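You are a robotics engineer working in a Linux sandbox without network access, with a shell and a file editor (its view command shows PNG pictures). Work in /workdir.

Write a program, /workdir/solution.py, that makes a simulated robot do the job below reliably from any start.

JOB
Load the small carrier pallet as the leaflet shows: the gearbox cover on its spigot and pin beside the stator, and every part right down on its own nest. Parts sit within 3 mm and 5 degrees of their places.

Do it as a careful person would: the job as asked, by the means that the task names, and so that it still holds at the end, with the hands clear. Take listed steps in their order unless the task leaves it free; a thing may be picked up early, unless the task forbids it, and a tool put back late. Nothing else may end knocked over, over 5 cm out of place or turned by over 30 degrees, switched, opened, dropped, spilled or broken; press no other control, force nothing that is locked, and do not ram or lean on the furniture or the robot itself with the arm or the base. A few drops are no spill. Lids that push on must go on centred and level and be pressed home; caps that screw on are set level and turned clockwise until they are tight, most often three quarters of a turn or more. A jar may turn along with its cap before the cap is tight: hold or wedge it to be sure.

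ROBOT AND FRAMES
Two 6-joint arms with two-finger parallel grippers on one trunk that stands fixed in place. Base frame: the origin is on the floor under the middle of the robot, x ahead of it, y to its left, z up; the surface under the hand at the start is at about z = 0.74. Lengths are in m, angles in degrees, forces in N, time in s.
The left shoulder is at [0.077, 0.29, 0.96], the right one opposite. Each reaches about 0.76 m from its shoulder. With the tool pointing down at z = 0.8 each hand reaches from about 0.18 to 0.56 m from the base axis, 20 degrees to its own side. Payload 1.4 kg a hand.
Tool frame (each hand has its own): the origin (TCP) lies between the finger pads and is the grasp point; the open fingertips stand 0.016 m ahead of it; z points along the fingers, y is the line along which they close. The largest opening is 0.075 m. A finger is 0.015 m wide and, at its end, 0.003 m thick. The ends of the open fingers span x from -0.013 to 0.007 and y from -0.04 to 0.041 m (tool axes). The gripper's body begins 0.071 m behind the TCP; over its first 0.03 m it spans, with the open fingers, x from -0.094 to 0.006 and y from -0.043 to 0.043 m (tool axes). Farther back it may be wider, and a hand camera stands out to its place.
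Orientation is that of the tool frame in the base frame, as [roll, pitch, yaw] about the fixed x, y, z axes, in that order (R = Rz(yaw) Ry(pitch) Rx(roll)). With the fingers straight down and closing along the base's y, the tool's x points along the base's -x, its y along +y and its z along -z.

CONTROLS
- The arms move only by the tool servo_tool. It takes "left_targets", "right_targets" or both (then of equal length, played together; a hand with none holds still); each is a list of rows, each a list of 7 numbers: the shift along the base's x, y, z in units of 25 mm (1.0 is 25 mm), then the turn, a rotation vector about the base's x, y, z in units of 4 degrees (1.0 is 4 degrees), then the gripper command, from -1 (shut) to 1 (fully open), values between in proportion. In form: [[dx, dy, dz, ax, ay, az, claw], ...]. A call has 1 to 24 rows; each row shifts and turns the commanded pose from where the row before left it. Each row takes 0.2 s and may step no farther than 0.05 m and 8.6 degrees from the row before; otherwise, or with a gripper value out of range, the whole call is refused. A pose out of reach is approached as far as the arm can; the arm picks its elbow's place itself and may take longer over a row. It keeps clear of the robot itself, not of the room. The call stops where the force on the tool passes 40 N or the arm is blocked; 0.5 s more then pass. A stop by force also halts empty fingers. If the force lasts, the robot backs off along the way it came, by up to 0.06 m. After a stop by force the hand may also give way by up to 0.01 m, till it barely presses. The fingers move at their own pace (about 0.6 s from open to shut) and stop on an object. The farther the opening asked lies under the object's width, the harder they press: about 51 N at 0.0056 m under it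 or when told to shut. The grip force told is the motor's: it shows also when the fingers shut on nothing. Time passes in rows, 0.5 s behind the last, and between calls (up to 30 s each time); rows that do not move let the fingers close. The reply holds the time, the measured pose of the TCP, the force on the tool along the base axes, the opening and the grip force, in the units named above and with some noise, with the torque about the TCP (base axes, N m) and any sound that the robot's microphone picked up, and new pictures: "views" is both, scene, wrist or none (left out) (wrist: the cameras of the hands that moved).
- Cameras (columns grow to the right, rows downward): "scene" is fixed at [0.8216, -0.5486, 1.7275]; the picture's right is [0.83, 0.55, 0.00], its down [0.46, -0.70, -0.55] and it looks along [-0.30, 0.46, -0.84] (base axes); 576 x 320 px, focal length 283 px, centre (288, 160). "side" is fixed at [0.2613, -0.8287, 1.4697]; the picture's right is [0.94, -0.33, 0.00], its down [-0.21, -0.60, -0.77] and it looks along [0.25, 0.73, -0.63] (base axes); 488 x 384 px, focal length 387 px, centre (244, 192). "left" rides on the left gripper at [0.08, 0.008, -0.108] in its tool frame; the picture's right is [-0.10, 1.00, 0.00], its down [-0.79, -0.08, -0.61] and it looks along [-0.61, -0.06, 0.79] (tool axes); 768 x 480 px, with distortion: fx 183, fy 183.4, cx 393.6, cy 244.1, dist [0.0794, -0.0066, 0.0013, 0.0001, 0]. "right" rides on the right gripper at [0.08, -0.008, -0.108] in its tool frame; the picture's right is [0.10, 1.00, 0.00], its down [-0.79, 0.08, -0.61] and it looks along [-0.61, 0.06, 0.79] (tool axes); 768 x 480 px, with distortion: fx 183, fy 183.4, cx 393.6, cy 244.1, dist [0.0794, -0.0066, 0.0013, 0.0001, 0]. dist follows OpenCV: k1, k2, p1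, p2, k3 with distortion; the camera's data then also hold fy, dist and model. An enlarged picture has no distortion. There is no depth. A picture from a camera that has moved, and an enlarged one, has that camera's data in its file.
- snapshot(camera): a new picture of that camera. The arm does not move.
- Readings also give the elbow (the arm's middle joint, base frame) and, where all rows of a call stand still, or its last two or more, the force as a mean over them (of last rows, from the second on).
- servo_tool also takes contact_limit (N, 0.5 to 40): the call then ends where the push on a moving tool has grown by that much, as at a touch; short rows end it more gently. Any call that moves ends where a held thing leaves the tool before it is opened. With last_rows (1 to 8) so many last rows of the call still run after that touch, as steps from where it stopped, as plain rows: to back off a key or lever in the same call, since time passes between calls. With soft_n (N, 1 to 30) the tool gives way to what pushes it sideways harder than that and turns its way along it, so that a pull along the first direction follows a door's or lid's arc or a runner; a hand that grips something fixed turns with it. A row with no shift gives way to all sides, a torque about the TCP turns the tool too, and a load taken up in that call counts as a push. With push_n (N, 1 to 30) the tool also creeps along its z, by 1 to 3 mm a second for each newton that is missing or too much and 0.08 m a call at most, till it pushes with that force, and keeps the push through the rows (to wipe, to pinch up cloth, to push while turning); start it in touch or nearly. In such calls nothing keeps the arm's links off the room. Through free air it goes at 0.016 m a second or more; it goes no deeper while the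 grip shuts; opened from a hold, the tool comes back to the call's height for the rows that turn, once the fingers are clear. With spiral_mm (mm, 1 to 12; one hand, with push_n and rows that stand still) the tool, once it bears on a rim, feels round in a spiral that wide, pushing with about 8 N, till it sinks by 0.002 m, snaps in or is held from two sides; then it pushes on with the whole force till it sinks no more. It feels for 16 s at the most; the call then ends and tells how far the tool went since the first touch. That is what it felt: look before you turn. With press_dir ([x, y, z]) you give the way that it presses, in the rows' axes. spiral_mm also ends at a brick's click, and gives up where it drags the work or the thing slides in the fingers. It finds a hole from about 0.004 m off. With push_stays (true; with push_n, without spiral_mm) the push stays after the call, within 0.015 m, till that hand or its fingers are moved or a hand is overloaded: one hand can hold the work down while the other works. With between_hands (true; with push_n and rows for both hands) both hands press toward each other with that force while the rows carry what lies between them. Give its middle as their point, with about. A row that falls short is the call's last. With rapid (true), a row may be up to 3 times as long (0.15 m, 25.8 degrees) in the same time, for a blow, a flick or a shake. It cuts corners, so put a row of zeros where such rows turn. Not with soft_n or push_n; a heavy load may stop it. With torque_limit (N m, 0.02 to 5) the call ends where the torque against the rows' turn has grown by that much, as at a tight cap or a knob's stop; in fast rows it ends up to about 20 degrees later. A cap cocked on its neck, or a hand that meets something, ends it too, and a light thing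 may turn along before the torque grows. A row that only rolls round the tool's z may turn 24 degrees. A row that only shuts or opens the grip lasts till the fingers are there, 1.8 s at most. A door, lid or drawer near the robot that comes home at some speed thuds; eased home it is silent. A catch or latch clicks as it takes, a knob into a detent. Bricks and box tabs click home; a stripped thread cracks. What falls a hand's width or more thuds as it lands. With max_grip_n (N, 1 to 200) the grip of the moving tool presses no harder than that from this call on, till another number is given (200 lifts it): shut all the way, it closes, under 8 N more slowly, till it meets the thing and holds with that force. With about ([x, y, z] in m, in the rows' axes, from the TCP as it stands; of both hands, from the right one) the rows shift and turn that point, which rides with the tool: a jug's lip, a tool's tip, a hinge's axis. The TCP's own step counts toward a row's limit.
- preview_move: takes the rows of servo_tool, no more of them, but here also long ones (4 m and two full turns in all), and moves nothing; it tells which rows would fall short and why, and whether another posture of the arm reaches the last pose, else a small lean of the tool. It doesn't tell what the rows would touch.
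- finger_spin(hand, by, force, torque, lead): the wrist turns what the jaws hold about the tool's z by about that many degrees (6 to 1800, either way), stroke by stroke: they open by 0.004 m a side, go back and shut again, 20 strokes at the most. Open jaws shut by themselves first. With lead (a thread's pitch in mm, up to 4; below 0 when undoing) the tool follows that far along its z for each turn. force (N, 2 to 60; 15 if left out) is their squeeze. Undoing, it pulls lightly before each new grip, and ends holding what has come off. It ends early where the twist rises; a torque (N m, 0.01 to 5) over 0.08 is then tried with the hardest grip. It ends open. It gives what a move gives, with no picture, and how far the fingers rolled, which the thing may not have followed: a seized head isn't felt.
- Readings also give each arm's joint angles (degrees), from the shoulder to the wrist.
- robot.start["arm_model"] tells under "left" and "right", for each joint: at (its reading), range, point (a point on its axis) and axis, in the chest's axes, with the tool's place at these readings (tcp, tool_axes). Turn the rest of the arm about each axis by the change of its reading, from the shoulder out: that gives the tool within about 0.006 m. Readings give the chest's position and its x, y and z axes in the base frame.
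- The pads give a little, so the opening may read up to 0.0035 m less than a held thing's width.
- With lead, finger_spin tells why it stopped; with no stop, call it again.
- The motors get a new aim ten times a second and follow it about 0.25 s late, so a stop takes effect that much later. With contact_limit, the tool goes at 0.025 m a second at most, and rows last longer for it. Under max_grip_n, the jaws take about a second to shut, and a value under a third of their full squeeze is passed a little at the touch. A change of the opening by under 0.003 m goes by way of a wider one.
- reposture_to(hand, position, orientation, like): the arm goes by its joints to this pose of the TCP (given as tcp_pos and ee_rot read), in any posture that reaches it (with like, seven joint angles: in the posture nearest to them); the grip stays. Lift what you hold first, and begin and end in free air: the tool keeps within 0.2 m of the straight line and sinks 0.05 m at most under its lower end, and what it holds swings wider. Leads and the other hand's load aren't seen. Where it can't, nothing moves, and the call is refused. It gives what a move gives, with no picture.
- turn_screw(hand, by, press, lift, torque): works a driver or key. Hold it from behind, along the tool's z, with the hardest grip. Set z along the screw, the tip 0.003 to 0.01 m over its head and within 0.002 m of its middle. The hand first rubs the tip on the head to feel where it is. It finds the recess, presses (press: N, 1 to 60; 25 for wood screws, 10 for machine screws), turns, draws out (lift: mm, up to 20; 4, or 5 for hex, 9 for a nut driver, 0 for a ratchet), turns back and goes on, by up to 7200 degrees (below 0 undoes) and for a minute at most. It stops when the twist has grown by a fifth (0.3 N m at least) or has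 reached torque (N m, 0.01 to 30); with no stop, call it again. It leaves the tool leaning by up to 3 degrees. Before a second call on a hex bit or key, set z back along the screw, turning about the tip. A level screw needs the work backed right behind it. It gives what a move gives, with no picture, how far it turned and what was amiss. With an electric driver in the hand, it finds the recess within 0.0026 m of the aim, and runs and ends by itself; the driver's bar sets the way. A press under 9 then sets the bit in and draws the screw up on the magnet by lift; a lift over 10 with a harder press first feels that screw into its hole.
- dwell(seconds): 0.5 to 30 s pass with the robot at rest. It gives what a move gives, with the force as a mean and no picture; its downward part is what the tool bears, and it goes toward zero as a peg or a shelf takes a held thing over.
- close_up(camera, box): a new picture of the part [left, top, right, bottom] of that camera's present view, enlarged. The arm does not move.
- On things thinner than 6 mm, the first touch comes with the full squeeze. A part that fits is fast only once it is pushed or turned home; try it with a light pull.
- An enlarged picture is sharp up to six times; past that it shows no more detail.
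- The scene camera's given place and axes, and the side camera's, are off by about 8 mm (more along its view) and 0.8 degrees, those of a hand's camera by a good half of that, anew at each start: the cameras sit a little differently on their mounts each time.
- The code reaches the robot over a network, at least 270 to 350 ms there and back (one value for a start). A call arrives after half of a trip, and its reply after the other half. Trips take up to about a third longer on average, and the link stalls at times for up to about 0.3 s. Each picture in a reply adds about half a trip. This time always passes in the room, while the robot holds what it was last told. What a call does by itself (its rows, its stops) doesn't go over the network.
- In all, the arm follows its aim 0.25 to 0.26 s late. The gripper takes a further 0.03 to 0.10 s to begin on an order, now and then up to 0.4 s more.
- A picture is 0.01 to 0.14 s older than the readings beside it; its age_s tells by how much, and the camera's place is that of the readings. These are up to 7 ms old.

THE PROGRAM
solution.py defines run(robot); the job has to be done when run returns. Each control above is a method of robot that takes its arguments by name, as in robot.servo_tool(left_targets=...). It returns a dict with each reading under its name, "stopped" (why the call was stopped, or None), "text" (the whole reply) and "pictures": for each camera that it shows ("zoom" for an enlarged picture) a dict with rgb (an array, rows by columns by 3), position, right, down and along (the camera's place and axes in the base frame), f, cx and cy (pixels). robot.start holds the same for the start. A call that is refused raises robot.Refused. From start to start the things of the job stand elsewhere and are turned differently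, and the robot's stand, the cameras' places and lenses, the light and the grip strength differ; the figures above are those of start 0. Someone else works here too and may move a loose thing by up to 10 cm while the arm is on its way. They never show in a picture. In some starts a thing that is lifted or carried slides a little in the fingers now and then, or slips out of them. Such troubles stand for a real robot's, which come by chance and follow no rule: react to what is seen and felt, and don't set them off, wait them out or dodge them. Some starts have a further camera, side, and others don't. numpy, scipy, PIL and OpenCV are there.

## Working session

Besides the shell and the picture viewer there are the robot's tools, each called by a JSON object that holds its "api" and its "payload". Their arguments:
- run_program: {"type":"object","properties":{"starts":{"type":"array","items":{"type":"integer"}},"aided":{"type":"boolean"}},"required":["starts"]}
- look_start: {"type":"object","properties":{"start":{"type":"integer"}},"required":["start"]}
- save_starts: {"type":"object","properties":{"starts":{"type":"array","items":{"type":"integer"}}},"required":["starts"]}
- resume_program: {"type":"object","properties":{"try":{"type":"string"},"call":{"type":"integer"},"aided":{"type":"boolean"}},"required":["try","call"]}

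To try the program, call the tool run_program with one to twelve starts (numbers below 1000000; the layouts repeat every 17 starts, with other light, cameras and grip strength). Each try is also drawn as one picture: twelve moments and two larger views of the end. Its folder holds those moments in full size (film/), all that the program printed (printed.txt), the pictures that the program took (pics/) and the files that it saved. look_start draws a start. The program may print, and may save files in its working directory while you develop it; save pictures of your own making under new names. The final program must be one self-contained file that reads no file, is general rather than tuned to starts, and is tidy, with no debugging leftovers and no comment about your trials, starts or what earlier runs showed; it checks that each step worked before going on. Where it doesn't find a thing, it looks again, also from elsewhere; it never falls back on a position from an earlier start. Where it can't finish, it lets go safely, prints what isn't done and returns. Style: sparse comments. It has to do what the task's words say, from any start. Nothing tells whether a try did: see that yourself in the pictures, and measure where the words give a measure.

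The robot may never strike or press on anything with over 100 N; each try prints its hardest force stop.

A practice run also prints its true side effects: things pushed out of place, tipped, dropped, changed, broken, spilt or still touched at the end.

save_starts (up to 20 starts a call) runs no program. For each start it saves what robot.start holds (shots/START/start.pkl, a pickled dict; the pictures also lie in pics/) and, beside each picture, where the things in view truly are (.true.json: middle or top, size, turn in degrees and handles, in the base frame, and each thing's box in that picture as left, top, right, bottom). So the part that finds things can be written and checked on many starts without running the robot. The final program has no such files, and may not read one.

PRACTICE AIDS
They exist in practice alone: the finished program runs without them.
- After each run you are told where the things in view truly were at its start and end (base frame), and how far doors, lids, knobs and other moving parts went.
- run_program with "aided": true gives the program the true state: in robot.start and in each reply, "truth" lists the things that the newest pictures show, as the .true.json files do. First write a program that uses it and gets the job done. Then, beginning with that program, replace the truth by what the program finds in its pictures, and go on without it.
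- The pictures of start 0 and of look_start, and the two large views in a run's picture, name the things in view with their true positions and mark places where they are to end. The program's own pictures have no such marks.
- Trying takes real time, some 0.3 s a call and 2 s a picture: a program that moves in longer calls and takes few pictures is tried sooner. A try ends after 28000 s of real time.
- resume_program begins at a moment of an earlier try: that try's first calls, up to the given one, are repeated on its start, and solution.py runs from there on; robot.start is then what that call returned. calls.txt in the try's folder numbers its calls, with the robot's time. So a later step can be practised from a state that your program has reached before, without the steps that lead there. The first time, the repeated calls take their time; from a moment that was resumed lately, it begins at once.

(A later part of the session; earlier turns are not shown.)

```bash
cd /workdir && cat t/lib.py t/x.py t/ed.py t/lay.py t/det.py t/parts.py; ls runs; cat runs/012_start11/out.txt
```

```text
import pickle,glob,sys,time
for _f in sorted(glob.glob('/workdir/src/*.py')): exec(compile(open(_f).read(),_f,'exec'))
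np.set_printoptions(precision=3,suppress=True,linewidth=170)
sys.path.insert(0,'/workdir/t')
from mont import mont
def read(r,side): return pose(Rotation.from_euler('xyz',r[side+'_ee_rot'],degrees=True).as_matrix(),r[side+'_tcp_pos'])
def load(run): return pickle.load(open(f'/workdir/runs/{run}/log.pkl','rb'))
def dec(p):
    p=dict(p);p['rgb']=np.ascontiguousarray(cv2.imdecode(np.frombuffer(p['jpg'],np.uint8),1)[...,::-1]);return p
def shots(run):
    out=[];last=None
    for i,(name,k,r,note) in enumerate(load(run)):
        if 'clock' in r: last=r
        for c,p in r['pictures'].items():
            out.append(dict(i=i,cam=k.get('camera',c),zoom=c=='zoom',pic=p,r=last,note=note,run=run,truth=r.get('truth')))
    return out
def cam(p): 
    U,_,V=np.linalg.svd(np.c_[p['right'],p['down'],p['along']]);return pose(U@V,p['position'])
def ortho(p,T,c,z,half=(0.22,0.18),res=0.0005):
    ys,xs=np.meshgrid(np.arange(half[0],-half[0],-res),np.arange(half[1],-half[1],-res))
    P=apply(inv(T),np.stack([xs+c[0],ys+c[1],np.full_like(xs,z)],-1))
    im=cv2.remap(p['rgb'],(P[...,0]/P[...,2]*p['f']+p['cx']-.5).astype('f4'),(P[...,1]/P[...,2]*p['f']+p['cy']-.5).astype('f4'),cv2.INTER_CUBIC)[...,::-1].copy()
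    return im
def draw(v,items,scale=1,im=None):
    if im is None: im=cv2.resize(v.rgb[...,::-1].astype(np.uint8),None,fx=scale,fy=scale,interpolation=cv2.INTER_CUBIC)
    for it in items:
        _,uv,n=v.outline(it[0],it[1]);col=it[2] if len(it)>2 else (0,0,255)
        for p in uv: cv2.circle(im,tuple((((p+.5)*scale-.5)*16).astype(int)),12,col,-1,cv2.LINE_AA,4)
    return im
def text(im,s,y=16):
    cv2.putText(im,s,(4,y),0,0.5,(0,0,0),3);cv2.putText(im,s,(4,y),0,0.5,(0,255,255),1);return im
class FixedN:
    "evaluate a shape builder with the sample counts frozen"
def bundle(views,poses,build,par,free,sig=2.0,reach=5,iters=3,posecov=None,verbose=True,parsig=3.0):
    "views: list of View; poses: object poses; build(par)->Shape"
    par={k:v+(np.random.uniform(.01,.03) if k in free else 0) for k,v in par.items()}
    for it in range(iters):
        sh=build(par);alts=[]
        for k in free:
            for e in(1e-5,-1e-5):
                a=build({**par,k:par[k]+e})
                if len(a.points)==len(sh.points) and len(a.sides)==len(sh.sides): break
            alts.append((a,e))
        H=np.eye(len(free))/parsig**2;g=np.zeros(len(free));ms=[]
        for i,v in enumerate(views):
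            f=v.refine(sh,poses[i],spread(10,3) if posecov is None else posecov,reach=max(reach,2.5));poses[i]=f.T;ms.append(f.match)
            P,uv,n=v.outline(sh,f.T);keep=v.kept
            if len(P)<20: continue
            M=np.einsum('ni,nij->nj',n,v.motion(P,f.T[:3,3]));eye=apply(inv(f.T),v.T[:3,3]);P0=sh.edges(eye)[0][keep]
            Ml=M[:,:3]@f.T[:3,:3]
            B=np.stack([((a.edges(eye)[0][keep]-P0)/e*Ml).sum(1) for a,e in alts],1)
            off,w=v.peaks(uv,n,int(reach));like=w*np.exp(-.5*(off/sig)**2);sh_=like/(like.sum(1,keepdims=True)+.3);W=sh_.sum(1);y=(sh_*off).sum(1)
            A=np.c_[M,B];HH=(A.T*W)@A;gg=A.T@y
            K=HH[6:,:6]@np.linalg.inv(HH[:6,:6]+np.linalg.inv(spread(10,3) if posecov is None else posecov))
            H+=HH[6:,6:]-K@HH[:6,6:];g+=gg[6:]-K@gg[:6]
        d=np.linalg.solve(H,g)*1.3
        for k,x in zip(free,d): par[k]+=x
        if verbose: print('match %.3f min %.2f step %.2f'%(np.mean(ms),np.min(ms),abs(d).max()),end=' | ')
    if verbose: print()
    return par,np.array(ms)
def mkview(s,thr=62):
    v=View(dec(s['pic']))
    dark=cv2.morphologyEx((cv2.GaussianBlur(v.rgb.max(-1),None,2)<thr).astype('u1'),cv2.MORPH_OPEN,np.ones((21,21)))
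    v.free*=1-cv2.dilate(dark,np.ones((15,15)));return v
def joints(r,side):
    j=np.radians(r[side+'_joint angles']);s=-1 if side=='left' else 1
    q=np.array([s*j[0],j[1],j[3],j[4],s*(j[5]-np.pi/2),s*j[6]])
    W=1/np.repeat([.12*MM,.035*DEG],3);J=jacobian(side,q)*W[:,None]
    return q+np.linalg.solve(J.T@J+np.eye(6)/(.035*DEG)**2,J.T@(W*difference(read(r,side),forward(side,q))))
def plot(series,w=500,h=250,step=1.0):
    im=np.full((h,w,3),255,np.uint8);A=np.array(series);lo,hi=A.min(),A.max()+1e-9
    Y=lambda y:(h-5-(y-lo)/(hi-lo)*(h-10))
    for g in np.arange(np.ceil(lo/step)*step,hi,step): cv2.line(im,(0,int(Y(g))),(w,int(Y(g))),(215,215,215))
    for s,c in zip(A,[(200,0,0),(0,0,220),(0,150,0),(0,0,0)]): cv2.polylines(im,[np.c_[np.linspace(2,w-2,len(s)),Y(s)].astype(np.int32)],False,c,1,cv2.LINE_AA)
    return cv2.rectangle(im,(0,0),(w-1,h-1),0)
def last(n=1): return [d.split('/')[-1] for d in sorted(glob.glob('/workdir/runs/*'))[-n:]]
def scatter(sets,xr,yr,w=260,h=230,step=1):
    im=np.full((h,w,3),255,np.uint8);X=lambda x:int((x-xr[0])/(xr[1]-xr[0])*w);Y=lambda y:int(h-(y-yr[0])/(yr[1]-yr[0])*h)
    for g in np.arange(np.ceil(xr[0]/step)*step,xr[1],step): cv2.line(im,(X(g),0),(X(g),h),(220,220,220) if abs(g)>1e-9 else (90,90,90))
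    for g in np.arange(np.ceil(yr[0]/step)*step,yr[1],step): cv2.line(im,(0,Y(g)),(w,Y(g)),(220,220,220) if abs(g)>1e-9 else (90,90,90))
    for (x,y),c in zip(sets,[(200,0,0),(0,0,220),(0,150,0),(0,0,0)]):
        for a,b in zip(x,y): cv2.circle(im,(X(a),Y(b)),1,c,-1)
    return cv2.rectangle(im,(0,0),(w-1,h-1),0)
THINGS={t.name:t for t in kit()+[Thing("pallet", pallet_shape()),Thing("rack", rack_shape(), period=180)]}
def extras(run):
    L=load(run);E=pickle.load(open(f'/workdir/runs/{run}/extras.pkl','rb'))
    for e in E: e['pic']=L[e['call']][2]['pictures']['zoom'];e['truth']=L[e['call']][2].get('truth');e['run']=run
    return E
def xview(e):
    v=View(dec(e['pic']),e['C']);v.free=cv2.imdecode(np.frombuffer(e['free'],'u1'),0).astype('f4');v.q=e['q']
    v.others=[(THINGS[n].shape,T) for n,T in e.get('others',[]) if n in THINGS];return v
def rundir(s): return s if '_' in s else sorted(glob.glob(f'/workdir/runs/*_start{s}'))[-1].split('/')[-1]
def aims(run,side):
    L=load(run);C=read(L[0][2],side);o=[]
    for i,(n,k,r,_) in enumerate(L):
        if side+'_targets' in k and n=='servo_tool':
            for row in np.array(k[side+'_targets']): C=nudged(C,row[:6]*np.repeat([.025,4*DEG],3))
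            if r['stopped']: C=read(r,side)
            o.append((i,inverse(side,C),joints(r,side),np.r_[r[side+'_force'],r[side+'_moment']],r))
    return o
exec(open('/workdir/t/lib.py').read())
# x.py cols scale run:call,call ...
ims=[]
for a in sys.argv[3:]:
  r,cs=a.split(':');r=rundir(r);E=extras(r);L=load(r)
  for c in cs.split(','):
    raw=c.endswith('r');c=int(c.strip('r'));im=dec(list(L[c][2]['pictures'].values())[0])['rgb'][...,::-1].copy()
    for e in E:
        if e['call']==c and not raw:
            v=xview(e);cv2.drawContours(im,cv2.findContours(v.free.astype('u1'),cv2.RETR_LIST,cv2.CHAIN_APPROX_SIMPLE)[0],-1,(0,200,0))
            if 'name' in e and e['name'] in THINGS: draw(v,[(THINGS[e['name']].shape,e['T'])],im=im)
    ims.append(text(np.ascontiguousarray(im[::-1,::-1]),a.split(':')[0]+' #%d'%c))
mont(ims,'/workdir/t/a.png',int(sys.argv[1]),float(sys.argv[2]))
def ed(f,*pairs):
    f='/workdir/'+f;s=open(f).read()
    for a,b in zip(pairs[::2],pairs[1::2]):
        if isinstance(a,tuple):
            i=s.index(a[0]);j=s.index(a[1],i+1) if a[1] else len(s);s=s[:i]+b+s[j:]
        else:
            assert s.count(a)==1,(s.count(a),a);s=s.replace(a,b)
    open(f,'w').write(s)
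import json,pickle,glob,numpy as np
import sys
for s in map(int,sys.argv[1:]):
    st=pickle.load(open(f'shots/{s}/start.pkl','rb'))
    th={}
    for f in glob.glob(f'shots/{s}/pics/*.true.json'):
        for t in json.load(open(f))['things']: th[t['name']]=t
    print(s, list(st['pictures']), 'scene',st['pictures']['scene']['position'],st['pictures']['scene']['f'],st['pictures']['scene']['rgb'].shape[:2], 'L',st['left_tcp_pos'],'R',st['right_tcp_pos'])
    print('   ','; '.join('%s %.3f %.3f %.3f y%d%s'%(k.replace('small ','').replace('sealed ','')[:9],*t['centre'],t['yaw'],' tilt%d'%t['tilt'] if t['tilt'] else '') for k,t in sorted(th.items())))
exec(open('/workdir/t/lib.py').read())
np.set_printoptions(precision=0)
FULL={'cover':'small gearbox cover','stator':'small wound stator','rotor':'finished rotor','gear':'small drive gear','shield':'small end shield','wide bearing':'wide sealed bearing','narrow bearing':'narrow sealed bearing','pinion':'pinion shaft'}
for r in sys.argv[1:]:
    r=rundir(r);E=extras(r);tr={t['name']:t for x in load(r)[::-1] for t in x[2].get('truth') or []}
    P=[e for e in E if e['tag']=='pallet'][-1]['prior'];places=apply(P,grid(-0.42,0.36,-0.66,0.66,0.0018))
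    for e in E:
        if e['tag']!='survey': continue
        v=xview(e);v.others=[(THINGS['pallet'].shape,P),(leaflet_shape(),P@pose(p=[.18,0,0]))];o='';t0=time.time()
        for n in ['rack',*FULL]:
            th=THINGS[n];t=tr.get(FULL.get(n));ly=bool(t and t['tilt']>45);st=th.stances(ly);k=2 if len(st)>1 else 1
            f=detect(v,th,places[::k,::k].reshape(-1,3),st)
            vis=t and lookup(v.free,v.project(np.array([t['centre']])))[0]>.5
            d=norm(apply(f.T,[0,0,th.height/2])[:2]-t['centre'][:2])*1000 if t and f.T is not None else 999
            if vis or f.match>.4: o+=' %s%s %.2f%s'%(n[:4],'' if vis else '(out)',f.match,'' if not t else ' ok%d'%d if d<35 else ' XX')
            if d<35 or n=='rack' and f.match>.5: v.others.append((th.shape,f.T))
        print(r[-2:],e['call'],o,'%.0fs'%(time.time()-t0))
exec(open('/workdir/t/lib.py').read())
def lugged(s,R,z,lugs,r,half):
    "rim with pointed lugs"
    A=[np.degrees(np.arctan2(y,x)) for x,y in lugs];o=np.argsort(A)
    for i,j in zip(o,np.roll(o,-1)):
        a=A[i];b=A[j]+360*(A[j]<a)
        s.ring(R,z,arc=(a+half[i],b-half[j]))
        c=np.array(lugs[i]);ang=[]
        for sg in(-1,1):
            foot=R*np.array([np.cos((a+sg*half[i])*DEG),np.sin((a+sg*half[i])*DEG)]);d=foot-c
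            t=np.arctan2(d[1],d[0])-sg*np.arccos(r/norm(d));ang.append(a+wrap(t-a*DEG)/DEG)
            s.path([(*foot,z),(*(c+r*np.array([np.cos(t),np.sin(t)])),z)])
        s.ring(r,z,c,ang)
def xy(p,k,n): return [(p[f'{k}{i}x'],p[f'{k}{i}y']) for i in range(n)]
def put(k,L): return {f'{k}{i}{a}':v for i,c in enumerate(L) for a,v in zip('xy',c)}
def bearing(p): return Shape(2).drum(p['R'],p['z0'],p['h']-p['c'],bore=0).ring(p['R']-p['c'],p['h']).ring(p['s1'],p['zs']).ring(p['s0'],p['zs']).ring(p['b'],p['zb'])
def gear(p): return Shape(2).solid(p['root'],0,p['z1']).ring(p['root'],p['z1']).drum(p['R'],p['z1'],p['h'],bore=p['b'])
def pinion(p): return Shape(1.5).drum(p['r0'],p['z0'],15).solid(14,16,p['z1']-3).solid(p['root'],15,p['z1']).ring(p['root'],p['z1']).drum(p['r'],p['z1'],p['h'],chamfer=p['c'])
def rotor(p): return Shape(2).drum(p['r0'],p['zb'],p['z0']).drum(p['R'],p['z0'],p['z1']).ring(p['R'],p['za']).ring(p['R'],p['zc']).solid(11.5,p['z1'],p['zn']).drum(p['r'],p['zn'],p['h'],chamfer=p['c'])
def stator(p):
    s=Shape(2.5).solid(52,0,p['h']-1,bore=29).solid(p['R'],p['h']-4,p['h'],bore=29).wall(p['Rb'],0,p['h']-4).ring(p['Ri'],p['h'])
    for k in range(4): s.ring(p['Rb'],p[f'z{k}'])
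    L=xy(p,'l',4);lugged(s,p['R'],p['h'],L,p['lr'],[p[f'a{i}'] for i in range(4)])
    for c in L: s.ring(p['lh'],p['h'],c)
    for k in range(6):
        a=p['ph']+60*k
        s.ring(p['hr'],p['h'],(p['hR']*np.cos(a*DEG),p['hR']*np.sin(a*DEG))).ring(p['s0'],p['h'],arc=(a+11,a+49)).ring(p['s1'],p['h'],arc=(a+11,a+49))
    return s
def shield(p):
    s=Shape(2.5).solid(p['R']-.5,0,p['z']-.5).drum(p['r'],p['zh'],p['h'],bore=p['b']).ring(p['R1'],p['z1']).ring(p['R2'],p['z1'])
    L=xy(p,'l',6);lugged(s,p['R'],p['z'],L,p['lr'],[p[f'a{i}'] for i in range(6)]);lugged(s,p['Rb'],p['z0'],L,p['lr'],[p[f'a{i}'] for i in range(6)])
    for c in L: s.ring(p['lh'],p['zl'],c).solid(4,0,p['z']-.5,c).solid(7,0,p['z']-.5,np.array(c)*(1-6/norm(np.array(c))))
    return s
def cover(p):
    s=Shape(2.5).solid(59,0,18).solid(40,0,25).solid(28,0,18,(-22,-75)).solid(24,0,18,(0,-82)).solid(24,0,18,(-34,-45)).drum(p['r'],p['zh'],p['h'],bore=p['b'])
    for c in xy(p,'l',11): s.drum(p['lr'],p['z0'],p['z'],c,bore=p['lh'])
    s.ring(p['yr'],p['yz'],(p['yx'],p['yy']))
    a,b=xy(p,'s',2)
    for r in(p['s0'],p['s1']):
        s.ring(r,p['sz'],a,(-85,95)).ring(r,p['sz'],b,(95,275))
        for sg in(-1,1): s.path([(a[0],a[1]+sg*r,p['sz']),(b[0],b[1]+sg*r,p['sz'])])
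    for d in(0,p['ut']): s.path([(-20,p['u0']-d,p['uz']),(p['ux']+d,p['u0']-d,p['uz']),(p['ux']+d,p['u1']+d,p['uz']),(-20,p['u1']+d,p['uz'])])
    return s
M={'wide sealed bearing':(bearing,dict(R=23.5,z0=.8,h=14,c=1,s1=19.7,s0=13,zs=13.8,b=10.3,zb=13.5),['R','h'],(0,0)),
'narrow sealed bearing':(bearing,dict(R=17.5,z0=.6,h=11,c=.8,s1=14.7,s0=9.8,zs=10.8,b=7.8,zb=10.6),['R','h'],(0,0)),
'small drive gear':(gear,dict(root=24.5,z1=12,R=14,h=26,b=8),['h','root'],(0,0)),
'pinion shaft':(pinion,dict(r0=6,z0=1,z1=36,root=10.5,r=6,h=60,c=1),['h','z0'],(0,0)),
'finished rotor':(rotor,dict(r0=7.5,zb=1,z0=22,R=27,z1=57,za=25,zc=54,zn=63,r=5.5,h=84,c=1),['h','R'],(0,0)),
'small wound stator':(stator,dict(h=41,R=56,Rb=53,Ri=43.5,z0=1,z1=9,z2=18,z3=27,lr=4,lh=2,ph=-3.5,hr=1.8,hR=49.5,s0=47,s1=50.5,a0=12,a1=12,a2=12,a3=12,**put('l',[(52.8,-42.5),(34.3,58.8),(-48.8,40.3),(-46.8,-54.8)])),['h','R','ph'],(2,2.5)),
'small end shield':(shield,dict(R=51.5,Rb=51.5,z=15,z0=.5,r=15,zh=18,h=32,b=7.5,R1=43.5,R2=41,z1=16,lr=4.5,lh=2,zl=15.5,**{f'a{i}':12 for i in range(6)},**put('l',[(57.7,-15.7),(32,-45.3),(-33,-48.7),(-53.3,7.7),(-33.3,48.7),(27.3,47)])),['h','R','l0y'],(2,0)),
'small gearbox cover':(cover,dict(r=20.3,zh=32,h=45,b=17.3,lr=5.7,z0=1,z=22,lh=2.2,yr=4.2,yz=24,yx=-25,yy=-98,s0=8.5,s1=11,sz=25,ut=2.5,u0=21,u1=-20,ux=-57,uz=33,**put('s',[(5,-80.7),(-26.7,-83.3)]),**put('l',[(65,-7.7),(51.3,-41),(29.3,-108.7),(-25,-107.7),(-54.3,-85),(-61,-26.7),(-60,27.3),(-36.7,54.3),(-2.3,65.7),(32.3,56.3),(57,30.3)])),['h','l3x','l3y'],(2,-21.5))}
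RUNS=('006_start7','006_start6','007_start11','007_start12')
if __name__=='__main__':
  SS={r:shots(r) for r in RUNS};ims=[];out={}
  for name,(build,par,fix,off) in M.items():
    sh=build(par);V=[];Ts=[];ids=[]
    for r in RUNS:
        t=[t for t in SS[r][0]['truth'] if t['name']==name][0]
        if t['tilt']: continue
        T=pose(rz((t['yaw']+90)*DEG),[*t['centre'][:2],.74])@pose(p=[-off[0]*MM,-off[1]*MM,0])
        for s in SS[r]:
            if isinstance(s['note'],str) and s['note']==name:
                v=mkview(s,40);cov=carried(spread(8,2.5 if s['cam'] in('left','right') else .6),T[:3,3]-v.T[:3,3])
                f=v.search(sh,T,cov);print('%.2f'%f.match,end=' ');v.blurred={}
                V.append((f.match,v,f.T,(r,s['i'])))
    top=np.median([x[0] for x in V]);V=[x for x in V if x[0]>top*.8];Ts=[x[2] for x in V];ids=[x[3] for x in V];V=[x[1] for x in V]
    free=[k for k in par if k not in fix]
    for sg,re,n in((4,10,4),(2,6,4),(1.2,4,4)): par,ms=bundle(V,Ts,build,par,free,sg,re,n,verbose=False,posecov=spread(5,1),parsig=1)
    print('\n',name,ms.round(2),{k:round(float(v),1) for k,v in par.items()})
    out[name]=(par,ids,Ts)
    for i in(len(V)-1,):
        im=draw(V[i],[(build(par),Ts[i])]);ims.append(im)
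  pickle.dump(out,open('/workdir/t/parts.pkl','wb'))
  mont(ims,'/workdir/t/a.png',3,.72)
002_start0
004_start0
005_start0
005_start11
005_start5
006_start1
006_start11
006_start6
006_start7
007_start11
007_start12
008_start0
008_start5
009_start1
009_start7
010_start3
010_start6
011_start3
011_start4
011_start6
011_start9
012_start11
012_start7
  #6 pallet m0.73 n1543 [-1.4 -3.4 -0. -0. -0. 1.1]
  #8 pallet m0.77 n1555 [-0.2 0.3 -0. -0. 0. 0.1]
  #10 pallet m0.74 n1216 [0.7 0.5 0.2 -0.1 0. 0.1]
  #12 pallet m0.73 n1489 [0.5 0.3 0.4 -0. -0. 0.1]
  #15 pallet m0.76 n1427 [-0. -0. 0. -0. 0. -0.]
  #17 pallet m0.75 n1500 [0.4 -0.2 -0.1 -0. -0. -0. ]
  #19 pallet m0.76 n1150 [-0.1 0.5 0.1 -0. 0.1 0.1]
  #21 pallet m0.79 n1552 [0.1 -0.1 0.2 0. 0. 0. ]
  #23 pallet m0.73 n426 [-1.1 -0.8 0.2 0. 0.2 0.2]
  #25 seek 0.81 stator m0.82 n497 [0.7 -0.1 -0.4 -0.1 -0.1 0. ] truth [662. -330.] 0 -93.0 0
  #26 seek 0.46 gear m0.23 n163 [1.2 0.3 -1. 0.5 -0.4 0. ] truth [323. -286.] 0 -86.0 0
  #27 seek 0.47 rotor m0.48 n144 [-3.8 -0.7 0.6 -0.5 2.9 -0.1] truth [366. -162.] 0 -56.0 0
  #28 seek 0.42 pinion m0.58 n74 [3.9 -0.9 -5.1 -2.1 -0.4 -1.8] truth [389. -409.] 0 176.0 0
  #30 pallet m0.77 n1328 [1.1 -0.7 -0. -0. -0. -0.2]
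  #32 seek 0.69 rack m0.54 n231 [-1.5 -0.4 0.3 0.9 3.3 0.6]
  #33 seek 0.82 gear m0.71 n161 [-0.2 -0.7 1.8 0.2 -0. 0. ] truth [323. -286.] 0 -86.0 0
  #34 seek 0.50 rotor m0.43 n153 [3. 2.9 -3. 0.3 0.1 0. ] truth [366. -162.] 0 -56.0 0
  #35 seek 0.90 wide bearing m0.76 n261 [-0.3 -0.6 2. 0.5 -0.7 -0. ] truth [417. -285.] 0 -39.0 0
  #36 seek 0.76 narrow bearing m0.71 n199 [0.2 -0.2 0. -0.6 -0.8 0. ] truth [435. -482.] 0 128.0 0
  #38 pallet m0.79 n987 [-0.5 1.8 -0.2 0.2 -0.1 0.1]
  #40 seek 0.61 shield m0.55 n376 [0.3 0.7 -0.8 0.1 -0.3 0.1] truth [348. 305.] 0 -140.0 0
  #41 seek 0.75 rotor m0.78 n203 [-1.2 -0.6 1.3 -0.5 0.7 0.1] truth [366. -162.] 0 -56.0 0
  #44 pallet m0.74 n1440 [-0.6 -0.3 -0.4 0. 0. -0.1]
  #47 pallet m0.67 n403 [-1.9 0.4 1.5 0.2 0.2 -0.1]
  #49 seek 0.57 cover m0.64 n662 [0.7 0.4 -0.8 -0.2 -0.1 0.1] truth [623. 415.] 0 -105.0 0
plan cover left 2.4/2.0 tilt 35 w 0.04 [68.7 105. 35.2] [17. 57. 66. 22. 18. 25.] [-21. 60. 52. 31. -12. -20.]
  #51 pallet m0.66 n701 [-0.4 2.6 -0.1 -0. 0.1 0. ]
  #52 sight cover m0.62 n620 [-0.5 3.1 -2.7 -0.2 0. 0.2] truth [623. 415.] 0 -105.0 0
  #56 sight cover m0.56 n608 [1.1 -2. 1.2 -0.2 0.1 -0.1] truth [623. 415.] 0 -105.0 0
  slid [-3.5 -2.5 -15.5 -0.4 1.1 -0.1]
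  shut [-0.3 0.4 -0.4 -0.2 -0.1 -0. ] 50.7
STOP [17.3 56.3 64.7 23.5 18.7 25.6]
  lifted [-7.8 -1. 9.5 -0.2 2.1 0.3] [0. 0. 0. 0. 0. 0.] [-0. 1. 0.6 1.4 -0.6 0.2]
  #66 held w0.0 cover m0.11 n580 [1. 3.2 -6.2 2.8 -3.9 1.2] truth [626. 416.] 0 -104.0 0
HITCH cover it does not show in the fingers
plan stator right 4.1/3.6 tilt 35 w 0.03 [68.7 -104.9 24.4] [-7. 63. 58. 24. 4. 7.] [17. 62. 53. 33. 14. 23.]
  #72 pallet m0.55 n69 [-7.1 -6.4 3.3 -0.8 1.3 1.1]
  #73 sight stator m0.77 n490 [1.4 1.9 -4.3 -0. 0.1 0.1] truth [662. -330.] 0 -93.0 0
  #79 sight stator m0.75 n475 [-0.2 -3. 0.3 -0.1 0.1 -0.3] truth [662. -330.] 0 -93.0 0
  slid [-5.5 4.1 -14.1 0.1 1.5 0.3]
  shut [-0.4 -0. 1. -0.1 -0.3 -0.1] 27.900000000000002
  lifted [4.6 -0. 24.7 0. -1.7 0.1] [0. -5.5 -2.4 0. -0.8 0.6] [0. 1.7 1. 2.2 0.6 -0.5]
  #89 held w27.9 stator m0.68 n421 [0.9 -1.5 0.1 -0.1 0. -0.7] truth [655. -331.] 0 -94.0 2
  travel gap -1 2
  #91 pallet m0.67 n212 [-0.3 1. 0.2 -0.1 0.1 -0. ]
  #92 held w27.9 stator m0.61 n421 [0.2 0.1 -0.1 0.1 0. 0. ] truth [631. -115.] 38 -89.0 3
  settle 12 [0.3 0.1 -2. -0.2 0.6 -0.1]
  #106 pallet m0.67 n252 [0.6 -1.8 -0.6 -0.1 0.2 -0.3]
  #107 held w27.9 stator m0.62 n423 [0.2 0. 0.1 -0. -0.5 -0.1] truth [638. -102.] 47 -88.0 1
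   down 11 [-0.5 -0.6 12.1 -0.1 -0.1 0.1]
   down 8 [-0.5 -0.4 7.7 -0.1 0. 0.1]
   down 5 [-0.1 -0.8 6. -0.2 -0. -0. ]
   down 2 [0.4 -1.6 2.6 -0.2 0. -0.1]
   down -1 [0.5 -1.6 -1.1 -0.1 -0. -0. ]
   down -4 [0.8 -1.3 -1.3 -0.3 -0.2 0. ]
  #123 pallet m0.62 n179 [0.3 -1.3 -0.4 -0. 0.3 -0.2]
  #124 held w27.9 stator m0.62 n422 [-0.2 -0. 0. 0. 0. -0.1] truth [639. -104.] 27 -88.0 0
  seated [-0.3 -1. -1.5 -0.2 -0.2 -0.1]
  #128 pallet m0.66 n228 [1.6 -1.1 0.7 -0.1 -0. -0.1]
  #129 sight stator m0.72 n483 [0.8 -0.7 -0.4 -0. -0. 0.1] truth [639. -104.] 27 -88.0 0
plan rotor right 0.9/0.8 tilt 10 w 0.054 [-83. -70. 20.] [23. 28. 113. 29. 0. 10.] [27. 57. 57. 56. -2. -2.]
  #131 pallet m0.76 n823 [-2.2 2.6 -0. 0.1 0. 0.3]
  #132 sight rotor m0.81 n201 [-0.8 -0.2 -3.8 0. 0.4 0. ] truth [366. -162.] 0 -56.0 0
  settle 12 [-1.7 2.8 -0.2 -1.2 0.6 0.7]
  #146 sight rotor m0.73 n197 [1.5 -2.6 0. -0.2 0.5 0. ] truth [366. -162.] 0 -56.0 0
  slid [-5.4 3.8 -8.2 0.3 1.7 0.3]
  settle 12 [-1.3 3.7 0.2 -0.5 -0.1 0.5]
  shut [1.9 5.2 0.1 -0.2 -0.9 0.6] 0.0
  lifted [-3. 1.8 -2.1 -0.4 0.8 0.5] [0.5 -1.4 -1.8 2. -0.1 -0. ] [-0. 0.6 0.4 -0. 0.2 -0. ]
  #162 held w0.0 rotor m0.17 n108 [1.1 0.2 -1.4 3. 0.6 -0.3] truth [401. -151.] -16 -23.0 48
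HITCH rotor it does not show in the fingers
plan gear right 2.0/1.3 tilt 20 w 0.0286 [-51. 8.1 27.2] [1. 12. 145. 4. -2. -2.] [33. 65. 44. 51. -2. -1.]
  #167 pallet m0.68 n816 [0. -1. -0.3 0.1 0.1 -0.1]
  #168 sight gear m0.63 n170 [-3.8 1.7 1.3 0.1 -0. 0. ] truth [323. -286.] 0 -86.0 0
  #177 sight gear m0.60 n163 [-0.5 -1.1 -1. -0.2 -0.1 0. ] truth [323. -286.] 0 -86.0 0
  slid [-5.1 5.4 -5.4 0.4 0.9 0.9]
  shut [-0.1 1.5 0. -0.6 0. 0.2] 29.2
  lifted [1.4 2.3 2.1 -0. -0.1 0.5] [0.5 -1.8 -1.7 1.6 0. 0.1] [-0. 0.2 0.2 0.2 0. -0. ]
  #188 held w29.2 gear m0.52 n118 [0.7 -2. -0.7 0. -0.4 0. ] truth [321. -291.] 27 -87.0 0
  #191 pallet m0.72 n837 [-0.1 1.2 0.4 -0.1 0. 0.1]
  #192 held w29.2 gear m0.54 n118 [-0.1 -0.1 -0.1 0.1 -0.1 -0. ] truth [521. 3.] 75 -56.0 0
  settle 12 [2.2 4.3 7.7 -1.5 3.7 -0.1]
  #206 pallet m0.71 n689 [0.9 -1.3 0.5 0.1 0.1 -0.2]
  #207 held w29.2 gear m0.55 n117 [0.4 0.2 -0. -0.3 -0.6 -0. ] truth [517. 8.] 37 -56.0 4
  settle 12 [2.2 4.2 6.3 -0.8 2.5 1. ]
   down 17 [-2.3 -3.7 5.3 1.5 -2.7 -0.4]
   down 14 [-2.2 -3.2 5.9 1.4 -2.8 -0.3]
   down 11 [-1.7 -3.7 4.9 1.3 -3.5 -0.3]
   down 8 [-1.2 -3.1 4.1 1.3 -3.2 -0.3]
   down 5 [-1.2 -2.9 3.9 1.3 -3. -0.3]
   down 2 [-1.1 -3. 3.8 1.1 -2.8 -0.3]
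   down -1 [-1.3 -3. 3.4 1.3 -2.4 -0.3]
   down -4 [-1.1 -3.2 3.2 1.5 -2.6 -0.3]
  #236 pallet m0.70 n646 [0.9 -1.3 0.1 -0. -0. -0.2]
  #237 held w29.2 gear m0.55 n118 [0.4 0.3 -0.8 -1.2 1.6 0. ] truth [518. 8.] 30 -56.0 0
  seated [-1.3 -3.2 2.6 0.4 -1. -0.3]
  #241 pallet m0.72 n720 [1.7 -1.2 1.2 0. -0.1 -0.2]
  #242 sight gear m0.59 n161 [-2.4 -4.2 5.8 0.5 -0.2 -0. ] truth [518. 8.] 30 -56.0 0
plan shield left 1.0/0.9 tilt 5 w 0.0302 [-75. 118.1 31.2] [-1. 22. 127. 24. 3. 27.] [-21. 53. 63. 56. -3. -43.]
  #245 pallet m0.48 n364 [-0.5 -1.1 -0.7 -0.1 -0.1 -0.2]
  #246 sight shield m0.64 n343 [4. -4.2 -5.9 -0.3 -0.9 -0.6] truth [348. 305.] 0 -140.0 0
  #248 sight shield m0.06 n329 [-0.1 2.1 -2.1 -1.8 -0.2 5.4] truth [346. 383.] 0 -137.0 0
HITCH shield it is not where it was
plan wide bearing right 2.5/2.4 tilt 10 w 0.047 [-49.1 -147.9 27.3] [2. 36. 109. 25. -1. -1.] [17. 58. 59. 52. -2. -2.]
  #251 pallet m0.72 n753 [-1.5 1.1 -1.3 -0.1 0.1 0.2]
  #252 sight wide bearing m0.76 n258 [-0.2 0.3 -4.7 0.1 -0.2 -0. ] truth [417. -285.] 0 -39.0 0
  settle 12 [1.1 4.5 1.8 -0.7 -0.5 0.7]
  #266 sight wide bearing m0.69 n258 [0.1 -2.3 0.9 -0.3 -0. 0. ] truth [417. -285.] 0 -39.0 0
  slid [-6. 5.4 -8.2 0.5 1.5 0.7]
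  settle 12 [-0.5 4.6 0.5 -0.2 0. 0.9]
  shut [-0.3 5. 0.5 -0.2 0. 1. ] 45.900000000000006
  lifted [0.3 2.8 3.2 -0. 0.3 0.4] [0.5 -1.8 -1.9 2.5 -0. 0.1] [-0. 0.2 0.1 -0. 0. -0. ]
  #282 held w45.6 wide bearing m0.59 n229 [0.6 -5.1 -4.8 0.1 -0.2 -0. ] truth [416. -293.] 21 -36.0 1
  #284 pallet m0.73 n1029 [-0.2 1. -0.7 -0.2 -0.1 0.1]
  #285 held w45.6 wide bearing m0.58 n229 [-0.1 -0. -0. 0.1 -0.1 0. ] truth [523. -154.] 80 -20.0 2
  settle 12 [4.6 3.4 6.6 -0.6 0.8 0.2]
  #299 pallet m0.74 n796 [0.8 0.3 0.7 -0. -0.2 0. ]
  #300 held w45.6 wide bearing m0.61 n229 [0. 0. -0.2 -0.1 0. -0. ] truth [514. -155.] 40 -20.0 1
  settle 12 [4.1 1.2 4.1 0.1 0.6 0.4]
   down 11 [-0.8 -3.7 10.3 -0.3 -1.5 -0.1]
   down 8 [2. -0.9 4. 0.6 -1.4 -0.7]
   down 5 [2. -1.1 2.5 0.4 -1.6 -0.4]
   down 2 [2.1 -1. -0.2 0.4 -1.7 -0.1]
   down -1 [1.9 -0.8 -0.5 0.4 -1.6 -0. ]
   down -4 [2. -0.9 -0.6 0.6 -1.4 0. ]
  #325 pallet m0.72 n812 [1.5 -1.9 -0.1 -0.1 -0.1 -0.2]
  #326 held w45.6 wide bearing m0.61 n229 [-0.1 0.1 0.1 0. 0.1 0. ] truth [520. -148.] 29 -20.0 2
  seated [1.7 -1.4 -0.4 0.6 -1.3 -0.1]
  #330 pallet m0.74 n745 [1.7 -1.3 1.2 -0.1 -0.3 -0.2]
  #331 sight wide bearing m0.69 n259 [1.7 -1. 0.1 0. -0. 0. ] truth [520. -148.] 30 -20.0 0
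plan narrow bearing right 2.5/2.5 tilt 5 w 0.035 [-113. -147.9 27.4] [-26. 50. 82. 43. -1. 0.] [20. 49. 78. 49. -1. 1.]
  #333 pallet m0.57 n147 [-8.3 -10.2 2.3 -0.3 0.6 0.7]
  #334 sight narrow bearing m0.75 n197 [-0. -1.1 -3.2 -0.4 -0.1 0. ] truth [435. -482.] 0 128.0 0
  #339 sight narrow bearing m0.71 n197 [0.2 -0.1 -0.6 -0.4 -0.5 0. ] truth [435. -482.] 0 128.0 0
  slid [-8.1 4.9 -10.1 0.7 1.6 0.2]
STOP [-25.1 51.7 81.5 43.2 0.8 0.6]
  settle 10 [0.6 -1. 0.8 -0.5 -0.4 0.1]
  shut [0.8 -0.9 0.8 -0.6 -0.5 0.1] 33.7
  lifted [4. -2.2 7.3 -0.5 -1. 0. ] [0. -2.4 -1.6 1.5 0.1 0.1] [0. 0.1 0.1 -0.1 0. -0. ]
  #353 held w33.7 narrow bearing m0.59 n152 [0.6 0.3 -0.4 0.1 -0.3 0. ] truth [430. -481.] 21 129.0 1
  #355 pallet m0.75 n702 [-0.6 0.9 -0.5 0.1 0.1 0. ]
  #356 held w33.7 narrow bearing m0.58 n151 [0.1 -0.1 -0.1 -0.1 -0. -0. ] truth [459. -148.] 77 175.0 1
  #362 pallet m0.73 n572 [-0.4 1.3 0.3 0.1 -0. 0.1]
  #363 held w33.7 narrow bearing m0.63 n152 [0. -0.1 0.3 0.4 -1. 0. ] truth [455. -149.] 48 175.0 1
   down 9 [-0.3 0.5 9.8 0. 0.3 0.2]
   down 6 [-0.6 -0. 6.9 -0.1 0.3 0.2]
   down 3 [0.6 0.8 3.1 -0. 0.2 0.3]
   down 0 [0.7 0.3 0.5 -0. 0.2 0.2]
   down -3 [0.8 0.5 -1. 0. 0.1 0.2]
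   down -6 [0.7 0.8 -1.1 0. 0.1 0.2]
  #376 pallet m0.74 n516 [-0. 0.5 -0.2 0.1 0.1 0. ]
  #377 held w33.7 narrow bearing m0.63 n152 [0. 0. -0.2 0.1 -0. 0. ] truth [456. -148.] 30 175.0 0
  seated [0.5 0.5 -1.2 0.1 0.1 0.2]
  #381 pallet m0.75 n513 [-0.5 0.3 1. 0.1 0.1 -0. ]
  #382 sight narrow bearing m0.78 n197 [-0.3 0.4 -0.1 0.3 -0.1 -0. ] truth [456. -148.] 30 175.0 0
plan pinion left inf/inf tilt 45 w 0.0136 [-114.9 8.1 20. ] [-49. 113. -366. 191. -21. -25.] [-29. 90. -49. 115. 20. -23.]
HITCH pinion no grasp reaches it
cpu 85
```

View /workdir/start0/pics/000_side.png

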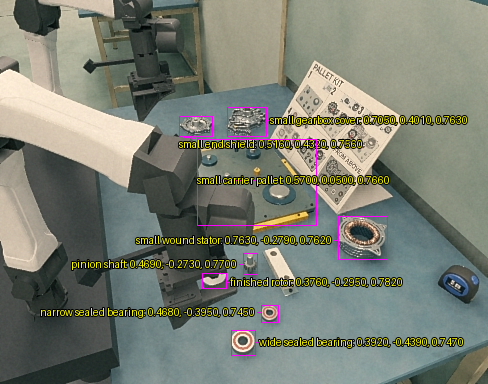

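```bash
cd /workdir && python3 t/lay.py 0 1 2 3 4 5 6 7 8 9 10 11 12 13 14 15 16 | grep -v "scene" | sed 's/ 0\./ ./g; s/ -0\./ -./g' ; cat runs/012_start11/printed.txt | tail -30; ls runs/012_start11; ls shots | tr '\n' ' '
```

```text
    finished  .376 -.295 .782 y0; narrow be .468 -.395 .745 y-79; pinion sh .469 -.273 .770 y-132; carrier p .570 .050 .766 y-90; drive gea .354 -.143 .753 y139; end shiel .516 .432 .756 y89; gearbox c .705 .401 .763 y-121; wound sta .763 -.279 .762 y-50; wide bear .392 -.439 .747 y-6
    finished  .299 -.386 .782 y121; narrow be .458 -.424 .745 y-124; pinion sh .451 -.306 .770 y-169; carrier p .570 -.050 .766 y-90; drive gea .302 -.239 .753 y-60; end shiel .322 .156 .756 y155; gearbox c .618 .379 .763 y104; wound sta .743 -.457 .762 y-121; wide bear .384 -.419 .747 y50
    finished  .408 -.055 .782 y164; narrow be .516 -.376 .745 y120; pinion sh .454 -.443 .770 y-102; carrier p .620 .000 .766 y-90; drive gea .349 -.206 .753 y139; end shiel .468 .305 .756 y155; gearbox c .752 .369 .763 y27; wound sta .794 -.380 .762 y-121; wide bear .496 -.266 .747 y-143
    finished  .561 -.176 .768 y-4 tilt85; narrow be .330 -.398 .745 y51; pinion sh .340 -.387 .781 y93; carrier p .570 .050 .766 y-90; drive gea .451 -.288 .753 y-41; end shiel .484 .449 .756 y78; gearbox c .691 .372 .763 y-20; wound sta .746 -.344 .762 y-17; wide bear .332 -.175 .747 y102
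    finished  .521 .244 .782 y130; narrow be .409 .087 .745 y115; pallet le .565 .631 .873 y-42; pinion sh .709 .138 .770 y57; carrier p .368 .438 .766 y-45; drive gea .296 .135 .753 y68; end shiel .079 .647 .756 y-131; gearbox c .258 .832 .763 y-178; wound sta .643 .279 .762 y-50; wide bear .450 -.009 .747 y-37
    finished  .334 -.064 .782 y-144; narrow be .438 -.246 .745 y101; pinion sh .296 -.368 .770 y-163; carrier p .570 .000 .766 y-90; drive gea .300 -.200 .753 y152; end shiel .494 .352 .756 y36; gearbox c .771 .369 .763 y20; wound sta .708 -.357 .762 y38; wide bear .403 -.518 .747 y-77
    finished  .453 -.366 .766 y91 tilt90; narrow be .413 -.285 .745 y-148; pinion sh .281 -.371 .770 y-24; carrier p .570 -.050 .766 y-90; drive gea .313 -.269 .753 y67; end shiel .426 .239 .756 y62; gearbox c .680 .312 .763 y9; wound sta .723 -.399 .762 y-82; wide bear .521 -.532 .747 y-68
    finished  .411 -.515 .782 y125; narrow be .377 -.360 .745 y-45; pinion sh .426 -.273 .770 y-85; carrier p .570 -.050 .766 y-90; drive gea .458 -.358 .753 y77; end shiel .398 .247 .756 y145; gearbox c .617 .323 .763 y-84; wound sta .634 -.513 .762 y13; wide bear .373 -.186 .747 y-178
    finished  .526 -.212 .782 y3; narrow be .387 -.326 .745 y29; pinion sh .366 -.398 .770 y-121; carrier p .570 .050 .766 y-90; drive gea .407 -.230 .753 y-6; end shiel .288 .389 .756 y84; gearbox c .727 .443 .763 y-72; wound sta .712 -.332 .762 y-63; wide bear .455 -.494 .747 y2
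    finished  .574 -.370 .782 y-95; narrow be .444 -.272 .745 y-89; pinion sh .501 -.325 .770 y54; carrier p .570 .150 .766 y-90; drive gea .333 .002 .753 y-44; end shiel .380 .478 .756 y-170; gearbox c .625 .557 .763 y81; wound sta .776 -.168 .762 y-171; wide bear .310 -.305 .747 y119
    finished  .611 -.157 .782 y13; narrow be .390 -.335 .745 y33; pinion sh .246 -.186 .770 y132; carrier p .570 .100 .766 y-90; drive gea .527 -.141 .753 y166; end shiel .413 .392 .756 y118; gearbox c .764 .447 .763 y-27; wound sta .747 -.336 .762 y-35; wide bear .464 -.295 .747 y-98
    finished  .366 -.162 .782 y-56; narrow be .435 -.482 .745 y128; pinion sh .389 -.409 .770 y176; carrier p .570 .000 .766 y-90; drive gea .323 -.286 .753 y-86; end shiel .348 .305 .756 y-140; gearbox c .623 .415 .763 y-105; wound sta .662 -.330 .762 y-93; wide bear .417 -.285 .747 y-39
    finished  .548 -.180 .782 y-91; narrow be .388 -.457 .745 y-121; pinion sh .443 -.344 .770 y83; carrier p .570 .050 .766 y-90; drive gea .317 -.120 .753 y159; end shiel .501 .391 .756 y59; gearbox c .766 .403 .763 y-13; wound sta .647 -.331 .762 y-16; wide bear .469 -.420 .747 y-128
    finished  .402 -.360 .782 y-21; narrow be .374 -.266 .745 y-46; pinion sh .390 -.056 .770 y153; carrier p .620 .050 .766 y-90; drive gea .500 -.262 .753 y154; end shiel .499 .376 .756 y-52; gearbox c .774 .434 .763 y35; wound sta .787 -.330 .762 y-144; wide bear .540 -.488 .747 y148
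    finished  .587 -.186 .782 y-171; narrow be .377 -.292 .745 y-2; pinion sh .292 -.324 .770 y-59; carrier p .570 .100 .766 y-90; drive gea .354 -.192 .753 y16; end shiel .322 .384 .756 y82; gearbox c .617 .448 .763 y-93; wound sta .726 -.250 .762 y116; wide bear .297 .015 .747 y-100
    finished  .539 -.287 .782 y-154; narrow be .563 -.521 .745 y-39; pinion sh .375 -.372 .770 y9; carrier p .620 .000 .766 y-90; drive gea .406 -.188 .753 y-176; end shiel .383 .281 .756 y-30; gearbox c .791 .352 .763 y-7; wound sta .750 -.361 .762 y-133; wide bear .522 -.408 .747 y-67
    finished  .374 -.422 .782 y140; narrow be .460 -.428 .745 y-78; pinion sh .447 -.345 .770 y-66; carrier p .570 .100 .766 y-90; drive gea .354 -.118 .753 y84; end shiel .384 .410 .756 y-32; gearbox c .735 .467 .763 y128; wound sta .710 -.239 .762 y-32; wide bear .319 .022 .747 y84
.  -21.  -25.] [-29.  90. -49. 115.  20. -23.]
HITCH pinion no grasp reaches it

calls.txt
extras.pkl
film
film.png
log.pkl
out.txt
pics
printed.txt
solution.py
0 1 10 1003 1004 1006 1007 1009 11 12 13 14 15 16 17 2 20 21 23 3 37 38 4 40 5 500001 500002 6 7 8 9 999999 
```

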